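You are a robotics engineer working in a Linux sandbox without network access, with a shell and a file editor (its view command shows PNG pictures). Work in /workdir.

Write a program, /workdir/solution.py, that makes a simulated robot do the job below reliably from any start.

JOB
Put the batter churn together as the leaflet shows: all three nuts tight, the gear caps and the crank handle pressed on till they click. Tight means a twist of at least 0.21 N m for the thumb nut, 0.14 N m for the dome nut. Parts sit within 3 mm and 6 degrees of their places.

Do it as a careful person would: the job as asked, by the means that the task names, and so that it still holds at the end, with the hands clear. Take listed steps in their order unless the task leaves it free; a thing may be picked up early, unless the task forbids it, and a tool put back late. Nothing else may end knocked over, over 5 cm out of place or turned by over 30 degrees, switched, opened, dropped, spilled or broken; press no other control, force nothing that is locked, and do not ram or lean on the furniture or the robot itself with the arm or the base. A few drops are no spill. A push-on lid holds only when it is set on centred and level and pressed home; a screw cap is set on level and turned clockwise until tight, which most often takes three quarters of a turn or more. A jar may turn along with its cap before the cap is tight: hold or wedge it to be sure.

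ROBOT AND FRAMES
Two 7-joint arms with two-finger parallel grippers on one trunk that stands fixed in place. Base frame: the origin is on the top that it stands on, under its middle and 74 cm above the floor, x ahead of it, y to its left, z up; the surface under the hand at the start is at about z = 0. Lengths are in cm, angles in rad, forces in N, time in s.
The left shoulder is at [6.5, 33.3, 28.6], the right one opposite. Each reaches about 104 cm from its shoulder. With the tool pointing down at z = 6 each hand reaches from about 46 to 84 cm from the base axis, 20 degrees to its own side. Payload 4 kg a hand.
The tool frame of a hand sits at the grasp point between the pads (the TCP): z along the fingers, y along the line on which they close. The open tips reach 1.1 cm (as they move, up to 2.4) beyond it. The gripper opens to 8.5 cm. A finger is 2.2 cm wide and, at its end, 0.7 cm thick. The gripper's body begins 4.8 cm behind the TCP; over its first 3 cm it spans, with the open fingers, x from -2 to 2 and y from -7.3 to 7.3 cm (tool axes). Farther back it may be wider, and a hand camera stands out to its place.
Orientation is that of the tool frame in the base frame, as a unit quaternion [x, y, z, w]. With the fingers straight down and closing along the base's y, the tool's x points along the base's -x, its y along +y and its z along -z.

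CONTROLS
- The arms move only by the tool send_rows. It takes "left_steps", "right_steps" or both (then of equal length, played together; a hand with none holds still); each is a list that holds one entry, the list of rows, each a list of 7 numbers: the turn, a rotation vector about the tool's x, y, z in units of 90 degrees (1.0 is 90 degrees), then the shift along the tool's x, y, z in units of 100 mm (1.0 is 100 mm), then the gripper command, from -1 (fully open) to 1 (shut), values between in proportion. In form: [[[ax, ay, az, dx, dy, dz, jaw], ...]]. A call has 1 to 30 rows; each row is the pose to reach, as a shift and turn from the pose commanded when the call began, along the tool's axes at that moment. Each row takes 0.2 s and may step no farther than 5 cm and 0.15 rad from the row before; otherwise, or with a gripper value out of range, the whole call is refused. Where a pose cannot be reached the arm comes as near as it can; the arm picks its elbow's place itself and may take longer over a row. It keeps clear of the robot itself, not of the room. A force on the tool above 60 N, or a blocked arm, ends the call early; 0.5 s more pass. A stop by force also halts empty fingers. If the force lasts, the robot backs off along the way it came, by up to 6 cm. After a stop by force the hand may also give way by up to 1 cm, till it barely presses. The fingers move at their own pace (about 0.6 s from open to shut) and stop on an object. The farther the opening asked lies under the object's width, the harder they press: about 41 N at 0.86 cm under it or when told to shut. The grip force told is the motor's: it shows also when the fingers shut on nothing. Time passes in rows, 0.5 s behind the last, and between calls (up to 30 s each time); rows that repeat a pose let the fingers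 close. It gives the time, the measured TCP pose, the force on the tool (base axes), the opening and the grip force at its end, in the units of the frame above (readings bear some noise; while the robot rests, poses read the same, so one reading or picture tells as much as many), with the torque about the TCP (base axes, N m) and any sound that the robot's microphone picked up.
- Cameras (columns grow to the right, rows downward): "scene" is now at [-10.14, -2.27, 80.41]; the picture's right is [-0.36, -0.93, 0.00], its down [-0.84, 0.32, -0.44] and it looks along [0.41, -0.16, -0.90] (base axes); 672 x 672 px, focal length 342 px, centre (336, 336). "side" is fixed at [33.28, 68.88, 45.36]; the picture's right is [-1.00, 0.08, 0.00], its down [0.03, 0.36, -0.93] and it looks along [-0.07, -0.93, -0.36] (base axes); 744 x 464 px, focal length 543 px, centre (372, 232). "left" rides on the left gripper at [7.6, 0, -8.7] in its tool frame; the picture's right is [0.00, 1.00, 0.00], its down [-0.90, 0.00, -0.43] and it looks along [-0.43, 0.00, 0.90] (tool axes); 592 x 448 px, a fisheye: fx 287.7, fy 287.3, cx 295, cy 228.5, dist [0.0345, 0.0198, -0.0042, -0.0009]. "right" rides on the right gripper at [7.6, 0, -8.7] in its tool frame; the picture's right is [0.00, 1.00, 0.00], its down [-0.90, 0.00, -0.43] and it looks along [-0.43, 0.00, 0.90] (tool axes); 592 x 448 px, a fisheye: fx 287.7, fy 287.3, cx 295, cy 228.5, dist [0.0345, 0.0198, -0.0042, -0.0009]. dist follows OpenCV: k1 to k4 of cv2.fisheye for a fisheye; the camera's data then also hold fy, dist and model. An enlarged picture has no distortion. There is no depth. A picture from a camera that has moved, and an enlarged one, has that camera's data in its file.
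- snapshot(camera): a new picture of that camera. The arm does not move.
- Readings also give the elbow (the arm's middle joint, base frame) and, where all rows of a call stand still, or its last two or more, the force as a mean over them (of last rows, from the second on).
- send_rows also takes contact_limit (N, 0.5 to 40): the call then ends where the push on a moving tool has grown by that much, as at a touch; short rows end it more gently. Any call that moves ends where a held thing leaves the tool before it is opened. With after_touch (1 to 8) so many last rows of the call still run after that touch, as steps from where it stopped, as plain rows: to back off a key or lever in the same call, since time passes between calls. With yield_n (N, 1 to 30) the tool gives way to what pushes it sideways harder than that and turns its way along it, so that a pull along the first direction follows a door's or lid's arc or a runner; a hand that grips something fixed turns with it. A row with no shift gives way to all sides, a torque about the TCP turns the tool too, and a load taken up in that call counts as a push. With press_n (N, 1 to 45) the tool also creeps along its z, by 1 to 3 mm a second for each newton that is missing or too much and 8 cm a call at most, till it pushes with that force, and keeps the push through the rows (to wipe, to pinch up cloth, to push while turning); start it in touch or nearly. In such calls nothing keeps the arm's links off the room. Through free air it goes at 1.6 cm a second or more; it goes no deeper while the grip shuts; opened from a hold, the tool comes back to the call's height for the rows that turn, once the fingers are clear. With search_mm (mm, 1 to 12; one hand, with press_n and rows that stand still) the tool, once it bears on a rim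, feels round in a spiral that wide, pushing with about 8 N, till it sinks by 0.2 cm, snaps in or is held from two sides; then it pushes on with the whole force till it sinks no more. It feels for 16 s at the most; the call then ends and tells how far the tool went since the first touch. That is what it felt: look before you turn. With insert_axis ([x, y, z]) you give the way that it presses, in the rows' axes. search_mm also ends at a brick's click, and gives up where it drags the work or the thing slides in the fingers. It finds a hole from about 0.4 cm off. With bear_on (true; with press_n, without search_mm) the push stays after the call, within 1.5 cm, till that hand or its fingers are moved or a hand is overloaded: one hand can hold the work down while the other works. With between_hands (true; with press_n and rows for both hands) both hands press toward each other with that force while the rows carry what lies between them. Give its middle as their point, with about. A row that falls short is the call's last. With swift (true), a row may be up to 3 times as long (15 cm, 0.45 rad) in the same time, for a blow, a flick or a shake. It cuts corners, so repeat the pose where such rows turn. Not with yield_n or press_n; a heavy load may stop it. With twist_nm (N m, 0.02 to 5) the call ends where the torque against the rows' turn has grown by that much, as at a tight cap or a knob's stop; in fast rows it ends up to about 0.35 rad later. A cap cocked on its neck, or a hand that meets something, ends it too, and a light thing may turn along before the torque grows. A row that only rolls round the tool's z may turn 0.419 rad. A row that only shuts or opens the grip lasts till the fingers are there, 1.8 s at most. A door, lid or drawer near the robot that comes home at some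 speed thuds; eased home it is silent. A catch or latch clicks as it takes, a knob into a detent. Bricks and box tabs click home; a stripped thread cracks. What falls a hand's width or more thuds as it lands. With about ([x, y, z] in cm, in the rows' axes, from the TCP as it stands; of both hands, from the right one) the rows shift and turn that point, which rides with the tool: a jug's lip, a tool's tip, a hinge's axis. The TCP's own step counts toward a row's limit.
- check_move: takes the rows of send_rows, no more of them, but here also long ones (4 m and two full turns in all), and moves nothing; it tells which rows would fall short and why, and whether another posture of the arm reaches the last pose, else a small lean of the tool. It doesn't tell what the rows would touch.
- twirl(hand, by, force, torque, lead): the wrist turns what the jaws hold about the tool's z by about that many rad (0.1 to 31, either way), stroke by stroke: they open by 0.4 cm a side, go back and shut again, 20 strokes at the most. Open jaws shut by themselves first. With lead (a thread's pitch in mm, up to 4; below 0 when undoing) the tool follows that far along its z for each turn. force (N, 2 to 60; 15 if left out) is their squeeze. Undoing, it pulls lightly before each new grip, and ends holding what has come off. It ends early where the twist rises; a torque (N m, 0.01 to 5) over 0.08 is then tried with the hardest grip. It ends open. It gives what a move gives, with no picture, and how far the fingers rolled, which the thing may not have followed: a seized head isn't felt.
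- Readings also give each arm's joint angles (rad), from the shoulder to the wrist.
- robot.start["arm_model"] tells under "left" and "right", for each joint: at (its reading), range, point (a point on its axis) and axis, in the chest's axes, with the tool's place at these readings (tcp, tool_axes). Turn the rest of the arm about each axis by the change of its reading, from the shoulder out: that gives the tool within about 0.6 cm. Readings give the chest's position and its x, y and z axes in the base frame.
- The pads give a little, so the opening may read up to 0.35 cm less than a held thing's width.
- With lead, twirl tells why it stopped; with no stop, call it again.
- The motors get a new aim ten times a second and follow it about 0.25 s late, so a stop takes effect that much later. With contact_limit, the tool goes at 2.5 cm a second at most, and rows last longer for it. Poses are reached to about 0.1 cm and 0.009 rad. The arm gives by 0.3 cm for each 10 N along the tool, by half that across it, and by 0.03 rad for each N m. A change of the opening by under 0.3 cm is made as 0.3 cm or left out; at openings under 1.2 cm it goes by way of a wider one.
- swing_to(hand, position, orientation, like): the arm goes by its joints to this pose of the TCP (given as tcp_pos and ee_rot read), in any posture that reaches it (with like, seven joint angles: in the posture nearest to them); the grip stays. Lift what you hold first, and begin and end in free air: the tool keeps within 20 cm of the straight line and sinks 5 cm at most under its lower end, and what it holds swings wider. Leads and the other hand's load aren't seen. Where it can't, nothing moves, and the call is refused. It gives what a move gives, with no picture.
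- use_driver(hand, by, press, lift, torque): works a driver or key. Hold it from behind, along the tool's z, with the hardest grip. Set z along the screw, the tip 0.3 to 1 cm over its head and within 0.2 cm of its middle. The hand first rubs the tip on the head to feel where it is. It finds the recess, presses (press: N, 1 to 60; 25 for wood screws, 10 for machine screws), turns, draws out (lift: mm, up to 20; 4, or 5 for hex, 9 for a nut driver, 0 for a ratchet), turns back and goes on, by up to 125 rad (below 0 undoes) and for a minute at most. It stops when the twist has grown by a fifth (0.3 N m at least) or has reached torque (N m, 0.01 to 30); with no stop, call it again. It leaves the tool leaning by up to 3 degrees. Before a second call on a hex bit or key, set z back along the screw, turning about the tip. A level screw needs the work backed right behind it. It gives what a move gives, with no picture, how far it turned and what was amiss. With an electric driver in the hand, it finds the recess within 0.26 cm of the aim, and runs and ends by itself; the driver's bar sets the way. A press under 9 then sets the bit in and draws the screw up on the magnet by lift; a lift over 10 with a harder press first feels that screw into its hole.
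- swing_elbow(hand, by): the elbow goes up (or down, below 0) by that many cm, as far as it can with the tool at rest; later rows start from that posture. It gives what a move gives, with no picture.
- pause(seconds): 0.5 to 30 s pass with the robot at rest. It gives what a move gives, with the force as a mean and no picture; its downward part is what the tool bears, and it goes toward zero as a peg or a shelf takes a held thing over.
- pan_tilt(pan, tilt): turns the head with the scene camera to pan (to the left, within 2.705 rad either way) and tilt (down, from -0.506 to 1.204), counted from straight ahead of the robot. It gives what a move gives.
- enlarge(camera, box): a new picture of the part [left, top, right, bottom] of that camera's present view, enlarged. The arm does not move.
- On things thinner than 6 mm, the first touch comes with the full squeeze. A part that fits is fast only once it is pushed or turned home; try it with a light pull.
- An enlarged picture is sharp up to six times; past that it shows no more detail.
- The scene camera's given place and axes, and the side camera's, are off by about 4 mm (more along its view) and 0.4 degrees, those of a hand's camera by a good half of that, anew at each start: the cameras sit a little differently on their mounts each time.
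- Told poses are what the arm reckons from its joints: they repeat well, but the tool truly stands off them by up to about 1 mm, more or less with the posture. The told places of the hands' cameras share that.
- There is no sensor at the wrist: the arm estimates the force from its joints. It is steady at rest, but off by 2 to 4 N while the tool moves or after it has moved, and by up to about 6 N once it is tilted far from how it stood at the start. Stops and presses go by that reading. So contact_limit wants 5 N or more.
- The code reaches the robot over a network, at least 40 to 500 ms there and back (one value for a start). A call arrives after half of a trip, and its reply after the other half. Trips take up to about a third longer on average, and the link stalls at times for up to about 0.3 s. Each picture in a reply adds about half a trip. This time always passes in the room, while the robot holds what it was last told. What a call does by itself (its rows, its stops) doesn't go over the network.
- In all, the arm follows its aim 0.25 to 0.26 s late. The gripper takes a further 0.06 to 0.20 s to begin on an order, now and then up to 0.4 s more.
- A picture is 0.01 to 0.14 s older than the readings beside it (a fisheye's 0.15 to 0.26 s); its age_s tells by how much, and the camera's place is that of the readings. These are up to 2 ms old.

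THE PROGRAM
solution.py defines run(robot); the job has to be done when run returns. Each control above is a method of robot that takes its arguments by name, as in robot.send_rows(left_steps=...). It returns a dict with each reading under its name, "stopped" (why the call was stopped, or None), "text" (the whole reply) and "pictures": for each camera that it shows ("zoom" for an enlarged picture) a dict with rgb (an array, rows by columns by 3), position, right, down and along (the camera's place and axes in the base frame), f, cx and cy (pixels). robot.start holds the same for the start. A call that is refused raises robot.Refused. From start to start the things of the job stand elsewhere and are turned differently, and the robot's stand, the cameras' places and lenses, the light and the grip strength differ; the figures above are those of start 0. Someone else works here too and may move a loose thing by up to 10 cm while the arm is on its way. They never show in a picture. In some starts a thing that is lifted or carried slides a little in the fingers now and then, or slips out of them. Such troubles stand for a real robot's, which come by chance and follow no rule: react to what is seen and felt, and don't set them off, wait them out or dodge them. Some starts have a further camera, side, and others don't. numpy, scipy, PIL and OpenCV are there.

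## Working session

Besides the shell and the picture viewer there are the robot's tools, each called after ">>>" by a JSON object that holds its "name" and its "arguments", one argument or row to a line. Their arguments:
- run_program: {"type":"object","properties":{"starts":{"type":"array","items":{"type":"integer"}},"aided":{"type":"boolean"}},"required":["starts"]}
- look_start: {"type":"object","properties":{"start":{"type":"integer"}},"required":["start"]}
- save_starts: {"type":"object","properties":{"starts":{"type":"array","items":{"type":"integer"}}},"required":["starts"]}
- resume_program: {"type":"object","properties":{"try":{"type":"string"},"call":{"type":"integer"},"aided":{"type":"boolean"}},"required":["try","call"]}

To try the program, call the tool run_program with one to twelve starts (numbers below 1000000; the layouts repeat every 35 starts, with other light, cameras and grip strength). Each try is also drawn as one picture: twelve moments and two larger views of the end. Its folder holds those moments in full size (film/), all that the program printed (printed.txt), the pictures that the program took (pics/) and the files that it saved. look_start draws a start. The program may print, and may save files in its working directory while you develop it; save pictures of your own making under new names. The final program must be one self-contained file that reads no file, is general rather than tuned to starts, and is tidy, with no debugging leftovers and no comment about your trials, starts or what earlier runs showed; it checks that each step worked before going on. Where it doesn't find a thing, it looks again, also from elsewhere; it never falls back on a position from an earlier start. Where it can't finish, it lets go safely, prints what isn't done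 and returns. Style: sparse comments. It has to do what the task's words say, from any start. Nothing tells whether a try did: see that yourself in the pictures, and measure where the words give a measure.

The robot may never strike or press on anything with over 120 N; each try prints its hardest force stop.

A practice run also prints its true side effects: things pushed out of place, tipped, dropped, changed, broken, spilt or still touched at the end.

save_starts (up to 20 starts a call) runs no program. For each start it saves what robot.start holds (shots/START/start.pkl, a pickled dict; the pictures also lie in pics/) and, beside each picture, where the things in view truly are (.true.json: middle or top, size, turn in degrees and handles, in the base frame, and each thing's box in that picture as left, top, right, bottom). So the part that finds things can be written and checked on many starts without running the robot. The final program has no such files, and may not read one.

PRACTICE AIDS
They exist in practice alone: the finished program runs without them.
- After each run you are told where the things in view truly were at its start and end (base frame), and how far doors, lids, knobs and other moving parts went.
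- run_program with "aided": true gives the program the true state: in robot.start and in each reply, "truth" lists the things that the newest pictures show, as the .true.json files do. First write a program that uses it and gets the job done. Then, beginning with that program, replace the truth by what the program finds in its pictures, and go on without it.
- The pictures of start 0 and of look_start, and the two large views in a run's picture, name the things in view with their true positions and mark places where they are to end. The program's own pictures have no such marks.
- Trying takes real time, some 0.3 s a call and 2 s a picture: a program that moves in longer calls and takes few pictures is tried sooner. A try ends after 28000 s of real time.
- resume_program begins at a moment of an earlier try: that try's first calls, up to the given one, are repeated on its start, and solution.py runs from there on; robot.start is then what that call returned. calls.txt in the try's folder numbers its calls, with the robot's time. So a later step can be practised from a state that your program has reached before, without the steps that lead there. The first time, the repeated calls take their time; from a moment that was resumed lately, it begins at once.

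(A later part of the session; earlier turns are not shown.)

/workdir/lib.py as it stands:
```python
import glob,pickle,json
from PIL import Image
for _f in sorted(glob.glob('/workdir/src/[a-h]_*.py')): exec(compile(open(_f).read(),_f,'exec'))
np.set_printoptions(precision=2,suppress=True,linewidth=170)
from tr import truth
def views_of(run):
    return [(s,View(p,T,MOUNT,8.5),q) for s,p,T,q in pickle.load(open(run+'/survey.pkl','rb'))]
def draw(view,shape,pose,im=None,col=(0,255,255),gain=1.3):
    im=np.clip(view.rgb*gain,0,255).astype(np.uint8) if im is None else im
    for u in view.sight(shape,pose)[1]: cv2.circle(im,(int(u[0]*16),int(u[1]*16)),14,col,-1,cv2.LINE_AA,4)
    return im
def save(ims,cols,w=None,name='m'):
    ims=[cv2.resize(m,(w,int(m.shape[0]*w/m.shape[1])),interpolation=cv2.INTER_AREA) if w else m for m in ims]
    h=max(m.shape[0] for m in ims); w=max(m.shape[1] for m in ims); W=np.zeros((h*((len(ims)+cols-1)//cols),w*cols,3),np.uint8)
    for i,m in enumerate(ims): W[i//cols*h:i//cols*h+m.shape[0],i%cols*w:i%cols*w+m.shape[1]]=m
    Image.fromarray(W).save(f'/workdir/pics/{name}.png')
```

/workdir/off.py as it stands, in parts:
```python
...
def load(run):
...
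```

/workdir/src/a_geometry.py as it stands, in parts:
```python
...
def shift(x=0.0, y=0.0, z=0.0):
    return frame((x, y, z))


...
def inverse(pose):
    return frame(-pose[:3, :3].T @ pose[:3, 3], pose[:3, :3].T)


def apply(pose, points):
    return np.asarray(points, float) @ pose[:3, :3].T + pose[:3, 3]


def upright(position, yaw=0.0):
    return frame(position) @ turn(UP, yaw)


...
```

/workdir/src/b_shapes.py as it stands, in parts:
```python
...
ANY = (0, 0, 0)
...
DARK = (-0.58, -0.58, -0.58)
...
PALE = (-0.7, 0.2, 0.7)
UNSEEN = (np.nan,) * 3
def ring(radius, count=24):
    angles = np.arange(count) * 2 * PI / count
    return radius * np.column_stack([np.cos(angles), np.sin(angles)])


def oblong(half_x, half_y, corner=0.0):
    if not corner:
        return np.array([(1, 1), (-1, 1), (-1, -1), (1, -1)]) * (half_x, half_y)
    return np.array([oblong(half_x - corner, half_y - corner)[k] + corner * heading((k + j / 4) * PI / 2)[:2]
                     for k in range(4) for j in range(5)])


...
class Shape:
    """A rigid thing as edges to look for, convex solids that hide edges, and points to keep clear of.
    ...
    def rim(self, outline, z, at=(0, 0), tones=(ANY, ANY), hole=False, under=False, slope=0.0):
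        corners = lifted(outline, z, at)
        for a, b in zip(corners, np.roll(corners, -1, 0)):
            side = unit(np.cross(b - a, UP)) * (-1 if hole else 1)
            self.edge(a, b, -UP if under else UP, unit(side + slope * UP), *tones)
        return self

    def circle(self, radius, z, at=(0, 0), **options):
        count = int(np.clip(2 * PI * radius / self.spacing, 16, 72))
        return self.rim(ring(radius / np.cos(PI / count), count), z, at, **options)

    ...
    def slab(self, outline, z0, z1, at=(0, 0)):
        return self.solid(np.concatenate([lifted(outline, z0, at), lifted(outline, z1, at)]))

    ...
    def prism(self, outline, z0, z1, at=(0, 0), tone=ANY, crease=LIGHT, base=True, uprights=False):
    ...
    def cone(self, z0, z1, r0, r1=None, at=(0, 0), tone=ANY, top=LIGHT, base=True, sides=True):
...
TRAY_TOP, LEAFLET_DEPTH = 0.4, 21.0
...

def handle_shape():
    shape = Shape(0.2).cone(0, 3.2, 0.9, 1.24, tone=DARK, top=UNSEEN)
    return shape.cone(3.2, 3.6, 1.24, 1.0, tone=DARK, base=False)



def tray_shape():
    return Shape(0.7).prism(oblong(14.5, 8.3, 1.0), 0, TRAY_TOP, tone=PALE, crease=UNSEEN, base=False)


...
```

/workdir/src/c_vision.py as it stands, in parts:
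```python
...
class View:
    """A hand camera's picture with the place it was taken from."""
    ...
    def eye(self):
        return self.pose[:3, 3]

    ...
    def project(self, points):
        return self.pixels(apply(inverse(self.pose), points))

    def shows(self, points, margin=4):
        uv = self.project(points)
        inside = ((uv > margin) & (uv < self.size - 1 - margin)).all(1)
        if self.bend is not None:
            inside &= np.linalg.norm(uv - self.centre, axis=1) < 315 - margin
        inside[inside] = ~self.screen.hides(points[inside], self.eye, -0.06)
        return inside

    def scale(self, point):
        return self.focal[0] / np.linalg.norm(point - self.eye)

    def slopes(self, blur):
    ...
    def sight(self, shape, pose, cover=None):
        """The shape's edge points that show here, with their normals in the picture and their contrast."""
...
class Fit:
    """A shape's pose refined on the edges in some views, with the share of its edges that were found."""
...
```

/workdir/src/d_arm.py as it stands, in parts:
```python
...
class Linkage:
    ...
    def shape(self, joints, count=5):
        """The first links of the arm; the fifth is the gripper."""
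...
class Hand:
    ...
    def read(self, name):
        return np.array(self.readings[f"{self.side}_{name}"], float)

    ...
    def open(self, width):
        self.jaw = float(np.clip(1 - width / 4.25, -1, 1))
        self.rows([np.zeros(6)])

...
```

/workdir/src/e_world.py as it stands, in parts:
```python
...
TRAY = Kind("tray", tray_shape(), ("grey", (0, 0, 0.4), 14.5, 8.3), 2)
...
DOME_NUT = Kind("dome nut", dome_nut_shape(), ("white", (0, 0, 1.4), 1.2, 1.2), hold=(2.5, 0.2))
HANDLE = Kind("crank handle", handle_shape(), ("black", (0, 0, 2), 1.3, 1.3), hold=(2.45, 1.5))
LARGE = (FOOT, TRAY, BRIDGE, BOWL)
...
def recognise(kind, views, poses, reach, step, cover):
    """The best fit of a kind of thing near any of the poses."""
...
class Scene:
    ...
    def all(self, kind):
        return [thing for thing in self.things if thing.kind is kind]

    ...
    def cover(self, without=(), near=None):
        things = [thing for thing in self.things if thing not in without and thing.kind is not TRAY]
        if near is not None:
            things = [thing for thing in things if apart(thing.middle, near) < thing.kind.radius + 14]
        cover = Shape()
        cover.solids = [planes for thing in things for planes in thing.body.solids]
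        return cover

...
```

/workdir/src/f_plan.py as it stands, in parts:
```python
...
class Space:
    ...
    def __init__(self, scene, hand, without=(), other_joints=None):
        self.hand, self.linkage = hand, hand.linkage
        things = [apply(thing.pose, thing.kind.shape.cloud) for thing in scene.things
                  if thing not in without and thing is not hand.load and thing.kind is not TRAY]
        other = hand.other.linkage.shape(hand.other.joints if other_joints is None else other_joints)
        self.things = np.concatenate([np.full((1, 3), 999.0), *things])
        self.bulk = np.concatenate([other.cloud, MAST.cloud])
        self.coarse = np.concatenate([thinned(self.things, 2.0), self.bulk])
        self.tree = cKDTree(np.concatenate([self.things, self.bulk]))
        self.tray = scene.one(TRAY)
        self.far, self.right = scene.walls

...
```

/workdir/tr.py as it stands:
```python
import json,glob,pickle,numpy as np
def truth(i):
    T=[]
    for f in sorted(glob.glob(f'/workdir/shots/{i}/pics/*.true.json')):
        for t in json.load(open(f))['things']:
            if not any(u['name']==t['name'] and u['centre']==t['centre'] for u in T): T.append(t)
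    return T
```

>>> {"name": "run_program", "arguments": {
  "starts": [0,3,7,11]
}}

```text
start 0: the program ran to its end; ended at 133 s after 69 calls; force stops 0; side effects: none; picture: runs/008_start0/film.png
truly, at the start (base frame, cm): churn foot middle [26.6, -16.4, 6.3], turned 82.0 degrees; steel mixing bowl middle [46.1, 12.8, 3.8], turned -68.0 degrees; churn bridge middle [18.4, 11.5, 4.1], turned -150.0 degrees; wire beater middle [44.0, -14.0, 1.8], turned 98.0 degrees; bowl wiper middle [44.5, -54.1, 5.3], turned -88.0 degrees; small gear middle [26.2, -43.6, 1.3], turned -105.0 degrees; wire beater middle [43.2, -28.0, 1.8], turned 133.0 degrees; bowl wiper middle [44.7, -59.6, 5.3], turned -88.0 degrees; small gear middle [24.7, -49.0, 1.3], turned -105.0 degrees; large gear middle [31.3, -56.8, 2.7], turned -105.0 degrees; crank arm middle [26.8, -64.9, 1.7], turned -105.0 degrees; gear cap middle [31.3, -44.9, 1.1], turned -105.0 degrees; thumb nut middle [23.3, -54.4, 1.0], turned -105.0 degrees; gear cap middle [30.0, -49.8, 1.1], turned -105.0 degrees; thumb nut middle [21.8, -60.0, 1.0], turned -105.0 degrees; crank handle middle [20.4, -65.5, 2.2], turned -105.0 degrees
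truly, at the end (base frame, cm): churn foot middle [26.6, -16.4, 6.3], turned 82.0 degrees; steel mixing bowl middle [46.1, 12.8, 3.8], turned -68.0 degrees; churn bridge middle [18.4, 11.5, 4.1], turned -150.0 degrees; wire beater middle [44.0, -14.0, 1.8], turned 98.0 degrees; bowl wiper middle [44.5, -54.1, 5.3], turned -88.0 degrees; small gear middle [26.2, -43.6, 1.3], turned -105.0 degrees; wire beater middle [43.2, -28.0, 1.8], turned 133.0 degrees; bowl wiper middle [44.7, -59.6, 5.3], turned -88.0 degrees; small gear middle [24.7, -49.0, 1.3], turned -105.0 degrees; large gear middle [31.3, -56.8, 2.7], turned -105.0 degrees; crank arm middle [26.8, -64.9, 1.7], turned -105.0 degrees; gear cap middle [31.3, -44.9, 1.1], turned -105.0 degrees; thumb nut middle [23.3, -54.4, 1.0], turned -105.0 degrees; gear cap middle [30.0, -49.8, 1.1], turned -105.0 degrees; thumb nut middle [21.8, -60.0, 1.0], turned -105.0 degrees; crank handle middle [20.4, -65.5, 2.2], turned -105.0 degrees

start 3: the program ran to its end; ended at 80 s after 40 calls; force stops 0; side effects: none; picture: runs/008_start3/film.png
truly, at the start (base frame, cm): churn foot middle [35.7, -18.8, 6.3], turned -122.0 degrees; steel mixing bowl middle [46.2, 13.1, 3.8], turned 100.0 degrees; churn bridge middle [17.4, 13.5, 4.1], turned -50.0 degrees; wire beater middle [46.4, -40.8, 6.6], turned -90.0 degrees; bowl wiper middle [46.4, -54.0, 5.3], turned -90.0 degrees; small gear middle [21.9, -45.8, 1.3], turned -74.0 degrees; wire beater middle [60.0, -56.1, 1.6], turned 175.0 degrees; bowl wiper middle [46.4, -59.5, 5.3], turned -90.0 degrees; small gear middle [23.4, -51.2, 1.3], turned -74.0 degrees; large gear middle [33.0, -54.7, 2.7], turned -74.0 degrees; crank arm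 middle [33.2, -63.8, 1.7], turned -74.0 degrees; gear cap middle [27.0, -44.4, 1.1], turned -74.0 degrees; thumb nut middle [25.0, -56.6, 1.0], turned -74.0 degrees; gear cap middle [28.4, -49.2, 1.1], turned -74.0 degrees; thumb nut middle [26.5, -62.2, 1.0], turned -74.0 degrees; crank handle middle [28.1, -67.6, 2.2], turned -74.0 degrees
truly, at the end (base frame, cm): churn foot middle [35.7, -18.8, 6.3], turned -122.0 degrees; steel mixing bowl middle [46.2, 13.1, 3.8], turned 100.0 degrees; churn bridge middle [17.4, 13.5, 4.1], turned -50.0 degrees; wire beater middle [46.4, -40.8, 6.6], turned -90.0 degrees; bowl wiper middle [46.4, -54.0, 5.3], turned -90.0 degrees; small gear middle [21.9, -45.8, 1.3], turned -74.0 degrees; wire beater middle [60.0, -56.1, 1.6], turned 175.0 degrees; bowl wiper middle [46.4, -59.5, 5.3], turned -90.0 degrees; small gear middle [23.4, -51.2, 1.3], turned -74.0 degrees; large gear middle [33.0, -54.7, 2.7], turned -74.0 degrees; crank arm middle [33.2, -63.8, 1.7], turned -74.0 degrees; gear cap middle [27.0, -44.4, 1.1], turned -74.0 degrees; thumb nut middle [25.0, -56.6, 1.0], turned -74.0 degrees; gear cap middle [28.4, -49.2, 1.1], turned -74.0 degrees; thumb nut middle [26.5, -62.2, 1.0], turned -74.0 degrees; crank handle middle [28.1, -67.6, 2.2], turned -74.0 degrees

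start 7: the program ran to its end; ended at 95 s after 56 calls; force stops 0; side effects: none; picture: runs/008_start7/film.png
truly, at the start (base frame, cm): churn foot middle [30.0, 4.5, 6.3], turned -6.0 degrees; steel mixing bowl middle [39.6, 40.1, 3.8], turned -114.0 degrees; churn bridge middle [20.1, 43.8, 5.3], turned 91.0 degrees; wire beater middle [47.5, -7.8, 4.2], turned -167.0 degrees; bowl wiper middle [46.4, -25.6, 5.3], turned -90.0 degrees; small gear middle [27.6, -10.0, 1.3], turned -90.0 degrees; wire beater middle [42.4, -40.9, 1.6], turned -79.0 degrees; bowl wiper middle [46.4, -31.1, 5.3], turned -90.0 degrees; small gear middle [27.6, -15.6, 1.3], turned -90.0 degrees; large gear middle [35.9, -21.5, 2.7], turned -90.0 degrees; crank arm middle [33.6, -30.4, 1.7], turned -90.0 degrees; gear cap middle [32.9, -10.0, 1.1], turned -90.0 degrees; thumb nut middle [27.6, -21.2, 1.0], turned -90.0 degrees; gear cap middle [32.9, -15.0, 1.1], turned -90.0 degrees; thumb nut middle [27.6, -27.0, 1.0], turned -90.0 degrees; crank handle middle [27.6, -32.6, 2.2], turned -90.0 degrees
truly, at the end (base frame, cm): churn foot middle [30.0, 4.5, 6.3], turned -6.0 degrees; steel mixing bowl middle [39.6, 40.1, 3.8], turned -114.0 degrees; churn bridge middle [20.1, 43.8, 5.3], turned 91.0 degrees; wire beater middle [47.5, -7.8, 4.2], turned -167.0 degrees; bowl wiper middle [46.4, -25.6, 5.3], turned -90.0 degrees; small gear middle [27.6, -10.0, 1.3], turned -90.0 degrees; wire beater middle [42.4, -40.9, 1.6], turned -79.0 degrees; bowl wiper middle [46.4, -31.1, 5.3], turned -90.0 degrees; small gear middle [27.6, -15.6, 1.3], turned -90.0 degrees; large gear middle [35.9, -21.5, 2.7], turned -90.0 degrees; crank arm middle [33.6, -30.4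, 1.7], turned -90.0 degrees; gear cap middle [32.9, -10.0, 1.1], turned -90.0 degrees; thumb nut middle [27.6, -21.2, 1.0], turned -90.0 degrees; gear cap middle [32.9, -15.0, 1.1], turned -90.0 degrees; thumb nut middle [27.6, -27.0, 1.0], turned -90.0 degrees; crank handle middle [27.6, -32.6, 2.2], turned -90.0 degrees

start 11: the program ran to its end; ended at 102 s after 59 calls; force stops 0; side effects: none; picture: runs/008_start11/film.png
truly, at the start (base frame, cm): churn foot middle [25.2, 15.5, 6.3], turned -94.0 degrees; steel mixing bowl middle [34.5, 52.9, 3.8], turned -116.0 degrees; churn bridge middle [16.1, 46.3, 5.3], turned -86.0 degrees; wire beater middle [51.0, -22.9, 1.6], turned 149.0 degrees; bowl wiper middle [40.3, -14.0, 5.3], turned -83.0 degrees; small gear middle [18.9, -4.4, 1.3], turned -86.0 degrees; wire beater middle [27.8, -39.7, 1.6], turned 118.0 degrees; bowl wiper middle [41.0, -19.5, 5.3], turned -83.0 degrees; small gear middle [19.2, -10.0, 1.3], turned -86.0 degrees; large gear middle [27.9, -15.4, 2.7], turned -86.0 degrees; crank arm middle [26.2, -24.4, 1.7], turned -86.0 degrees; gear cap middle [24.2, -4.1, 1.1], turned -86.0 degrees; thumb nut middle [19.6, -15.6, 1.0], turned -86.0 degrees; gear cap middle [24.5, -9.1, 1.1], turned -86.0 degrees; thumb nut middle [20.0, -21.4, 1.0], turned -86.0 degrees; crank handle middle [20.3, -27.0, 2.2], turned -86.0 degrees
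truly, at the end (base frame, cm): churn foot middle [25.2, 15.5, 6.3], turned -94.0 degrees; steel mixing bowl middle [34.5, 52.9, 3.8], turned -116.0 degrees; churn bridge middle [16.1, 46.3, 5.3], turned -86.0 degrees; wire beater middle [51.0, -22.9, 1.6], turned 149.0 degrees; bowl wiper middle [40.3, -14.0, 5.3], turned -83.0 degrees; small gear middle [18.9, -4.4, 1.3], turned -86.0 degrees; wire beater middle [27.8, -39.7, 1.6], turned 118.0 degrees; bowl wiper middle [41.0, -19.5, 5.3], turned -83.0 degrees; small gear middle [19.2, -10.0, 1.3], turned -86.0 degrees; large gear middle [27.9, -15.4, 2.7], turned -86.0 degrees; crank arm middle [26.2, -24.4, 1.7], turned -86.0 degrees; gear cap middle [24.2, -4.1, 1.1], turned -86.0 degrees; thumb nut middle [19.6, -15.6, 1.0], turned -86.0 degrees; gear cap middle [24.5, -9.1, 1.1], turned -86.0 degrees; thumb nut middle [20.0, -21.4, 1.0], turned -86.0 degrees; crank handle middle [20.3, -27.0, 2.2], turned -86.0 degrees
```

```bash
cd /workdir && for s in 0 3 7 11; do grep -v '^   #\|^  small\|^  large [a-z]* \[.*[0-9]$' runs/008_start$s/log.txt | sed 's/np.float64//g; s/  */ /g' | awk '{ if ($0 ~ /^vantage/) {n++; l=$0} else print }END{print l}' | cut -c1-110 | sed -E 's/\[[^]]*\] (0\.[0-9]+ err)/\1/' ; done
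```

```text
 leaflet [ 64.1 -20.4 13.5] 0.91 
 foot 0.81 err [ 0.14 0.02 -0.34] tilt 0/0 yaw 82/82.0
 bridge 0.87 err [ 0.2 -0.07 -0.1 ] tilt 2/2 yaw 30/-150.0
 bowl 0.82 err [0.04 0.11 0.8 ] tilt 1/0 yaw -14/-68.0
 tray [ 28.1 -55.5 0.3] 0.73 
 rack [ 44.6 -49.8 2. ] 0.77 
 thumb nut 0.63 err [ 0.13 -0.11 -0. ] tilt 0/0 yaw 0/-105.0
 gear cap 0.72 err [ 0.09 -0.03 -0.08] tilt 0/0 yaw -1/-105.0
 gear cap 0.82 err [ 0.05 -0.06 -0.05] tilt 0/0 yaw 0/-105.0
 beater 0.66 err [0.04 0.09 0.02] tilt 88/88 yaw 128/133.0
 beater 0.61 err [-0.06 0.03 0.14] tilt 88/88 yaw 3/98.0
 wiper 0.71 err [-0.01 0.12 -0.1 ] tilt 1/0 yaw 91/-88.0
 wiper 0.75 err [ 0. 0.22 -0.08] tilt 1/0 yaw 93/-88.0
 dome nut [ 35. -48.5 1.3] 0.89 
 crank arm 0.76 err [ 0.12 0.16 -0.18] tilt 0/0 yaw -104/-105.0
 thumb nut 0.61 err [0.14 0.04 0.01] tilt 0/0 yaw 4/-105.0
 crank handle 0.42 err [ 3.67 25.12 0. ] tilt 0/0 yaw 0/-105.0
walls ((74.58500020869914), (-79.00000000000009))
real 166 cpu 40 calls 69 pics 46
vantage 8 missing [] doubtful ['crank handle', 'small gear']
 leaflet [ 63. -24.2 13.5] 0.92 
 foot 0.85 err [-0.07 0.05 -0.15] tilt 0/0 yaw 58/-122.0
 bridge 0.85 err [-0.2 -0.14 -0.54] tilt 6/2 yaw 130/-50.0
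 bowl 0.78 err [-0.15 0. 0.99] tilt 0/0 yaw -15/100.0
 tray [ 29.5 -55.3 0.2] 0.75 
 rack [ 46.5 -50. 2. ] 0.73 
 crank arm 0.62 err [-0.05 -0.5 -0.15] tilt 0/0 yaw -74/-74.0
 thumb nut 0.66 err [-0.17 -0.42 0.01] tilt 0/0 yaw 0/-74.0
 thumb nut 0.6 err [-0.06 -0.42 0. ] tilt 0/0 yaw 0/-74.0
 beater 0.61 err [ 0.02 -0.08 0.25] tilt 85/84 yaw 164/175.0
 beater 0.64 err [-0.11 -0.4 0.01] tilt 1/3 yaw -22/-90.0
 wiper 0.79 err [ 0.08 -0.2 -0.1 ] tilt 1/0 yaw 89/-90.0
 wiper 0.68 err [ 0.06 -0.25 -0.07] tilt 1/0 yaw 90/-90.0
 gear cap 0.89 err [-0.15 -0.24 -0.06] tilt 0/0 yaw 0/-74.0
 dome nut [ 32.1 -45.7 1.3] 0.89 
 crank handle 0.49 err [-0.33 0.05 -0.03] tilt 0/0 yaw 4/-74.0
 gear cap 0.93 err [-0.25 0.19 -0.05] tilt 0/0 yaw 0/-74.0
walls ((73.5287281336021), (-79.30000000000008))
real 106 cpu 31 calls 40 pics 26
vantage 5 missing [] doubtful ['crank handle']
 leaflet [63.7 12. 13.5] 0.96 
 foot 0.9 err [ 0.08 0.26 -0.13] tilt 0/0 yaw 174/-6.0
 tray [ 32.7 -21. 0. ] 0.68 
 bridge 0.76 err [-0.61 0.19 -0.33] tilt 9/0 yaw 92/91.0
 bowl 0.73 err [-0.15 0.14 0.9 ] tilt 0/0 yaw 5/-114.0
 gear cap 0.69 err [ 0.05 0.29 -0.08] tilt 0/0 yaw 1/-90.0
 gear cap 0.72 err [ 0.07 0.33 -0.07] tilt 0/0 yaw 0/-90.0
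 dome nut [ 37.6 -12.1 1.3] 0.85 
 beater 0.55 err [-0.31 0.69 0.32] tilt 49/51 yaw -96/-167.0
 rack [ 46.6 -21.1 2. ] 0.8 
 crank arm 0.73 err [ 0.13 0.25 -0.15] tilt 0/0 yaw -90/-90.0
 thumb nut 0.64 err [0.15 0.31 0. ] tilt 0/0 yaw -0/-90.0
 thumb nut 0.7 err [ 0.13 0.27 -0. ] tilt 0/0 yaw -0/-90.0
 wiper 0.69 err [ 0.44 -0.04 -0.08] tilt 1/0 yaw 88/-90.0
 crank handle 0.55 err [ 0.27 -0.1 -0.03] tilt 0/0 yaw 0/-90.0
 beater 0.63 err [ 0.27 -0.19 0.44] tilt 85/84 yaw -78/-79.0
 wiper 0.67 err [ 0.54 -0.02 -0.1 ] tilt 1/0 yaw 92/-90.0
walls ((74.15286839236131), (-48.400000000000375))
real 151 cpu 49 calls 56 pics 42
vantage 5 missing [] doubtful ['beater', 'crank handle']
 leaflet [58.5 18. 13.6] 0.92 
 foot 0.73 err [-0.07 -0.08 0.02] tilt 0/0 yaw 86/-94.0
 bridge 0.79 err [-0.74 0.02 -0.47] tilt 8/0 yaw 94/-86.0
 bowl 0.67 err [-0.2 0.2 0.6] tilt 0/0 yaw -4/-116.0
 tray [ 24.2 -14.8 0.4] 0.72 
 rack [ 39.7 -10. 2. ] 0.8 
 thumb nut 0.65 err [-0.22 -0.33 0.01] tilt 0/0 yaw 1/-86.0
 gear cap 0.86 err [-0.25 -0.26 -0.06] tilt 0/0 yaw 0/-86.0
 gear cap 0.81 err [-0.23 -0.28 -0.06] tilt 0/0 yaw -0/-86.0
 beater 0.61 err [-0.17 0.06 0.32] tilt 85/84 yaw 138/149.0
 wiper 0.73 err [ 0.26 0.37 -0.06] tilt 1/0 yaw 96/-83.0
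 wiper 0.69 err [ 0.28 0.49 -0.12] tilt 1/0 yaw 96/-83.0
 crank arm 0.79 err [ 0.09 0.28 -0.1 ] tilt 0/0 yaw -86/-86.0
 thumb nut 0.62 err [0.05 0.3 0.01] tilt 0/0 yaw 7/-86.0
 dome nut [29.2 -5.8 1.3] 0.85 
 beater 0.62 err [-0.03 0.12 0.28] tilt 84/84 yaw 106/118.0
 crank handle 0.41 err [ 0.11 0.08 -0.03] tilt 0/0 yaw -4/-86.0
walls ((69.03881377541802), (-44.50000000000041))
real 145 cpu 42 calls 59 pics 41
vantage 6 missing [] doubtful ['crank handle']
```

```bash
cd /workdir && cat >> lib.py <<'E'
def dbg(*a): pass
def V(run,n):
    p,tool,mount,opening,arms=pickle.load(open(f'/workdir/runs/{run}/v/{n}.pkl','rb')); p['rgb']=cv2.imdecode(p['rgb'],1)
    a=Shape(); a.solids=arms or []
    return View(p,tool,mount,opening,a)
def allV(run): 
    import os
    return {n:V(run,n) for n in range(2,len(os.listdir(f'/workdir/runs/{run}/v')))}
def crop(view,shape,pose,r,size=300,gain=1.4,cover=None,at=None):
    c=apply(pose,(shape.cloud.min(0)+shape.cloud.max(0))/2) if at is None else at; u=view.project(c[None])[0]; k=size/2/(r*view.scale(c))
    im=cv2.warpAffine(np.clip(view.rgb*gain,0,255).astype(np.uint8),np.array([[k,0,size/2-k*u[0]],[0,k,size/2-k*u[1]]]),(size,size),flags=cv2.INTER_CUBIC)
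    for p in (view.sight(shape,pose,cover)[1]-u)*k+size/2: cv2.circle(im,(int(p[0]*16),int(p[1]*16)),14,(0,255,255),-1,cv2.LINE_AA,4)
    return im
E
cat > /tmp/a.py <<'E'
exec(open('/workdir/lib.py').read())
ims=[]
for st in (0,3,7,11):
    t=[t for t in truth(st) if t['name']=='crank handle'][0]; P=upright((*t['centre'][:2],.4)); n=0
    for k,v in allV(f'008_start{st}').items():
        if v.bend is None and v.shows(apply(P,HANDLE.middle)[None],50)[0] and n<2:
            f=recognise(HANDLE,[v],[P],1,.25,None); print(st,k,round(f.score,2)); ims.append(crop(v,HANDLE.shape,f.pose,2.6,240,2.2)); n+=1
save(ims,8)
E
python /tmp/a.py | tr '\n' ';'; grep 'handle' runs/008_start0/log.txt | head -20 | cut -c9-60 | tr '\n' ';'; grep -h '^  [sl][a-z]* gear \[.*err' runs/008_start*/log.txt | cut -c1-100
```

```text
0 6 0.4;0 11 0.39;3 6 0.38;3 14 0.37;7 10 0.38;7 16 0.4;11 5 0.37;11 13 0.35;1 missing ['tray', 'wiper', 'crank arm', 'thumb nut';2 missing ['tray', 'wiper', 'crank arm', 'thumb nut';crank handle [ 19.2 -67.3] 0.41 87;crank handle [52.2 16.4] 0.14 64;crank handle [40.2 16.1] 0.08 50;crank handle [ 30.6 -49.9] 0.13 100;crank handle [ 31.2 -44.5] 0.16 35;3 missing ['small gear', 'dome nut'] doubtful ['wipe;crank handle [ 18.6 -65.8] 0.31 95;4 missing ['small gear'] doubtful ['crank handle', ';crank handle [ 20.7 -65.5] 0.34 69;5 missing ['small gear'] doubtful ['crank handle'];crank handle [51.9  9.5] 0.2 87;crank handle [42.3 18.5] 0.24 72;crank handle [ 24.  -40.9] 0.42 45;6 missing ['small gear'] doubtful ['crank handle'];7 missing ['small gear'] doubtful ['crank handle'];crank handle [45.3 19.7] 0.15 66;crank handle [47.1  6.5] 0.26 69;crank handle [24.  38.9] 0.24 35;  large gear [ 31.4 -56.8   2.7] 0.82 err [ 0.14 -0.    0.03] tilt 0/0 yaw -104/-105.0
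  small gear [ 24.6 -49.    1.3] 0.81 err [-0.07 -0.02  0.03] tilt 0/0 yaw 76/-105.0
  small gear [53.4 -0.6  0.9] 0.37 err [27.16 43.03 -0.41] tilt 0/0 yaw 79/-105.0
  large gear [ 27.8 -15.6   2.8] 0.79 err [-0.14 -0.2   0.12] tilt 0/0 yaw -86/-86.0
  small gear [ 19.  -10.3   1.4] 0.82 err [-0.16 -0.3   0.05] tilt 0/0 yaw 4/-86.0
  small gear [18.6 -4.4  1.4] 0.74 err [-0.33 -0.02  0.07] tilt 0/0 yaw 4/-86.0
  large gear [ 33.  -54.9   2.8] 0.87 err [-0.02 -0.24  0.09] tilt 0/0 yaw -74/-74.0
  small gear [ 23.3 -51.5   1.4] 0.88 err [-0.07 -0.31  0.06] tilt 0/0 yaw 16/-74.0
  small gear [ 21.6 -45.7   1.4] 0.88 err [-0.29  0.07  0.06] tilt 0/0 yaw 106/-74.0
  small gear [27.7 -9.6  1.3] 0.89 err [0.09 0.36 0.01] tilt 0/0 yaw 0/-90.0
  small gear [ 27.7 -15.2   1.3] 0.89 err [0.12 0.4  0.01] tilt 0/0 yaw 0/-90.0
  large gear [ 36.  -21.2   2.6] 0.88 err [ 0.07  0.26 -0.08] tilt 0/0 yaw -90/-90.0
```

View /workdir/pics/m.png

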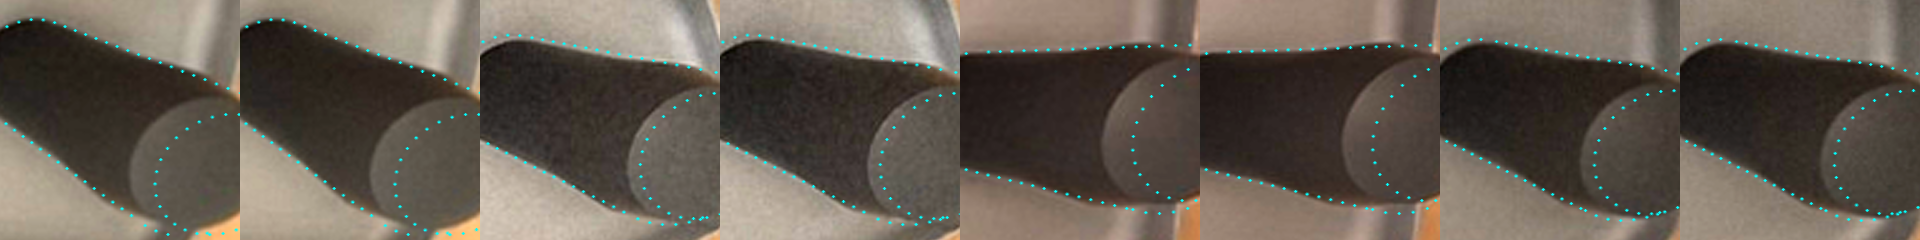

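```bash
cd /workdir && python - <<'E'
p='src/c_vision.py'; s=open(p).read()
s=s.replace('''        return self.focal[0] / np.linalg.norm(point - self.eye)
''','''        """Pixels per cm at a point."""
        local = apply(inverse(self.pose), point)
        distance = np.linalg.norm(local)
        return self.focal[0] / distance * (max(local[2] / distance, 0.5) ** -1.5 if self.bend is None else 1)
''')
open(p,'w').write(s)
E
cat > /tmp/a.py <<'E'
exec(open('/workdir/lib.py').read())
S=[]
for st in (0,3,7,11):
    t=[t for t in truth(st) if t['name']=='crank handle'][0]; P=upright((*t['centre'][:2],.4)); seen=[]
    for k,v in allV(f'008_start{st}').items():
        if v.bend is None and v.shows(apply(P,HANDLE.middle)[None],50)[0] and all(np.linalg.norm(v.eye-e)>1 for e in seen):
            S.append((v,recognise(HANDLE,[v],[P],1,.25,None).pose)); seen.append(v.eye)
def mk(p):
    r0,z1,r1,z2,r2,r3=p
    return Shape(.2).cone(0,z1,r0,r1,tone=DARK,top=UNSEEN).cone(z1,z2,r1,r2,tone=DARK,top=UNSEEN,base=False).cone(z2,3.6,r2,r3,tone=DARK,base=False)
def sc(p):
    sh=mk(p); F=[Fit(sh,[v],P,(.5,.5,.02,.002,.002,.1),.2) for v,P in S]; return np.mean([f.score for f in F]),F
p=np.array([.88,2.0,1.15,3.2,1.2,1.1]); best,F=sc(p)
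for step in(1,.5,.25):
    for it in range(2):
        for i,d in enumerate((.04,.4,.04,.2,.04,.05)):
            for sg in(1,-1):
                q=p.copy(); q[i]+=sg*d*step
                if q[3]>3.55 or q[1]>q[3]-.2: continue
                s,G=sc(q)
                if s>best: best,p,F=s,q,G; break
print(len(S),best,p.round(3),[round(f.score,2) for f in F])
save([crop(v,mk(p),f.pose,2.6,240,2.2) for (v,P),f in zip(S,F)][:8],8)
E
time python /tmp/a.py | sed 's/np.float64//g'
```

```text
15 0.6913498076430128 [0.85 2.4  1.11 2.8  1.24 1.1 ] [(0.46), (0.68), (0.54), (0.7), (0.76), (0.77), (0.43), (0.74), (0.74), (0.75), (0.71), (0.78), (0.81), (0.75), (0.77)]
real	0m14.763s
user	0m14.792s
sys	0m0.168s
```

View /workdir/pics/m.png

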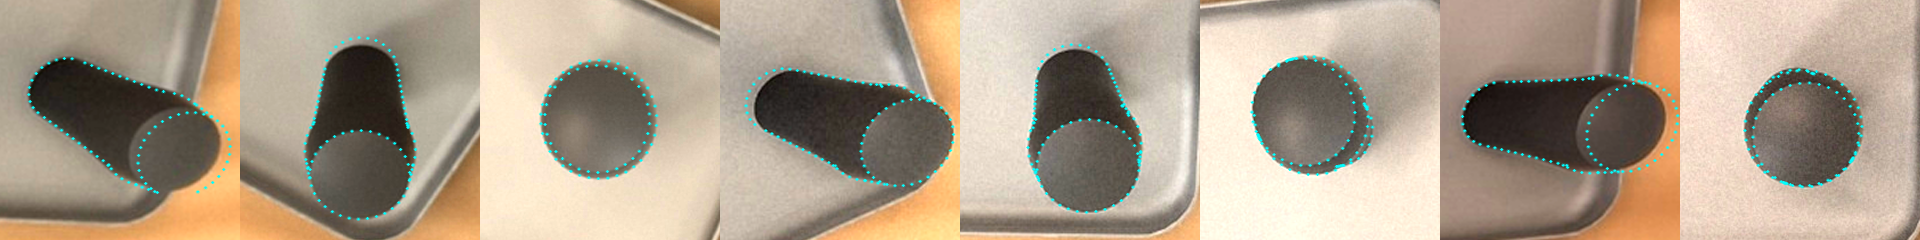

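```bash
cd /workdir && sed -i 's/r0,z1,r1,z2,r2,r3=p/r0,z1,r1,z2,r2,r3,zt=p/; s/cone(z2,3.6,/cone(z2,zt,/; s/p=np.array(\[.88,2.0,1.15,3.2,1.2,1.1\])/p=np.array([.85,2.0,1.08,2.5,1.22,1.1,3.3])/; s/(.04,.4,.04,.2,.04,.05)/(.03,.3,.03,.2,.03,.03,.08)/; s/q\[3\]>3.55/q[3]>q[6]-.2/' /tmp/a.py && cat >> /tmp/a.py <<'E'
# tray rim
for st in (3,7):
    G=[t for t in truth(st) if t['name']=='large gear'][0]; P=upright((*G['centre'][:2],0),np.radians(G['yaw']))@shift(-.8,-3.6)
    W=[v for v in allV(f'008_start{st}').values() if v.bend is None and v.eye[1]<-20]; res=[]
    for z in np.arange(.4,1.5,.15):
      for g in(-.4,-.2,0,.2):
        f=Fit(Shape(.5).rim(oblong(14.5+g,8.3+g,1.),z,tones=(ANY,ANY)),W,P,(.5,.5,.001,.001,.001,.03),.5); res.append((round(f.score,2),round(z,2),g))
    print(sorted(res)[::-1][:4])
E
python /tmp/a.py | sed 's/np.float64//g'
```

```text
15 0.7867064082214782 [0.9  1.7  1.05 2.55 1.24 1.11 3.3 ] [(0.79), (0.81), (0.57), (0.81), (0.89), (0.76), (0.74), (0.74), (0.72), (0.84), (0.85), (0.76), (0.79), (0.87), (0.84)]
[((0.62), (1.15), -0.2), ((0.62), (0.7), -0.2), ((0.6), (1.45), 0), ((0.58), (1.3), 0)]
[((0.63), (0.7), 0.2), ((0.62), (1.0), 0), ((0.62), (0.4), 0.2), ((0.61), (1.45), -0.2)]
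```

View /workdir/pics/m.png

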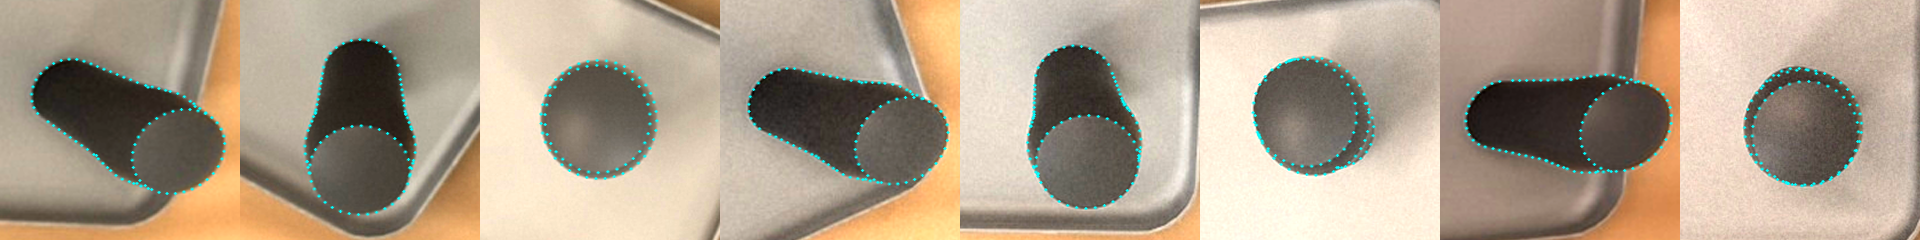

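```bash
cd /workdir && python - <<'E'
p='src/b_shapes.py'; s=open(p).read()
a=s.index("def handle_shape"); b=s.index("def tray_shape")
s=s[:a]+'''def handle_shape():
    shape = Shape(0.2).cone(0, 1.7, 0.9, 1.05, tone=DARK, top=None).cone(1.7, 2.55, 1.05, 1.24, tone=DARK, top=UNSEEN, base=False)
    return shape.cone(2.55, 3.3, 1.24, 1.11, tone=DARK, base=False).slab(ring(0.4, 8), 3.3, 3.6)


'''+s[b:]
s=s.replace('''    return Shape(0.7).prism(oblong(14.5, 8.3, 1.0), 0, TRAY_TOP, tone=PALE, crease=UNSEEN, base=False)
''','''    shape = Shape(0.7).rim(oblong(14.5, 8.3, 1.0), 0.8, tones=(PALE, PALE))
    shape.cloud = shape.edges[:, 0] * (0.99, 0.98, 1.15)
    return shape
''')
open(p,'w').write(s)
p='src/f_plan.py'; s=open(p).read()
s=s.replace(" and thing is not hand.load and thing.kind is not TRAY]"," and thing is not hand.load]")
open(p,'w').write(s)
p='src/e_world.py'; s=open(p).read()
s=s.replace("if thing not in without and thing.kind is not TRAY]","if thing not in without]")
s=s.replace("hold=(2.45, 1.5)","hold=(2.45, 1.2)")
open(p,'w').write(s)
E
grep 'small small\|^vant' runs/008_start0/log.txt | head -24 | sed 's/  small small gear//' | cut -c1-36 | tr '\n' ';'
```

```text
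vantage 1 missing ['tray', 'wiper', ;vantage 2 missing ['tray', 'wiper', ; [ 38.4 -44.2] 0.07 96; [ 25.2 -40.6] 0.11 96; [ 31.8 -70. ] 0.17 96; [ 45.  -25.9] 0.13 96; [ 20.7 -57.1] 0.14 33; [48.3 13.7] 0.08 82; [ 46.5 -12.4] 0.13 96;vantage 3 missing ['small gear', 'do; [ 35.1 -48.4] 0.12 82; [ 38.1 -44.2] 0.1 96; [ 20.1 -56.8] 0.11 96; [ 31.8 -69.7] 0.13 96; [ 24.3 -49. ] 0.81 82; [ 23.7 -68.2] 0.17 96; [ 21.3 -51.7] 0.11 96;vantage 4 missing ['small gear'] dou; [ 18.  -66.7] 0.13 96; [ 31.8 -70. ] 0.12 96; [ 37.8 -46.3] 0.09 78; [ 20.1 -56.8] 0.16 96; [ 24.3 -40.9] 0.17 96; [ 24.  -68.5] 0.14 96;
```

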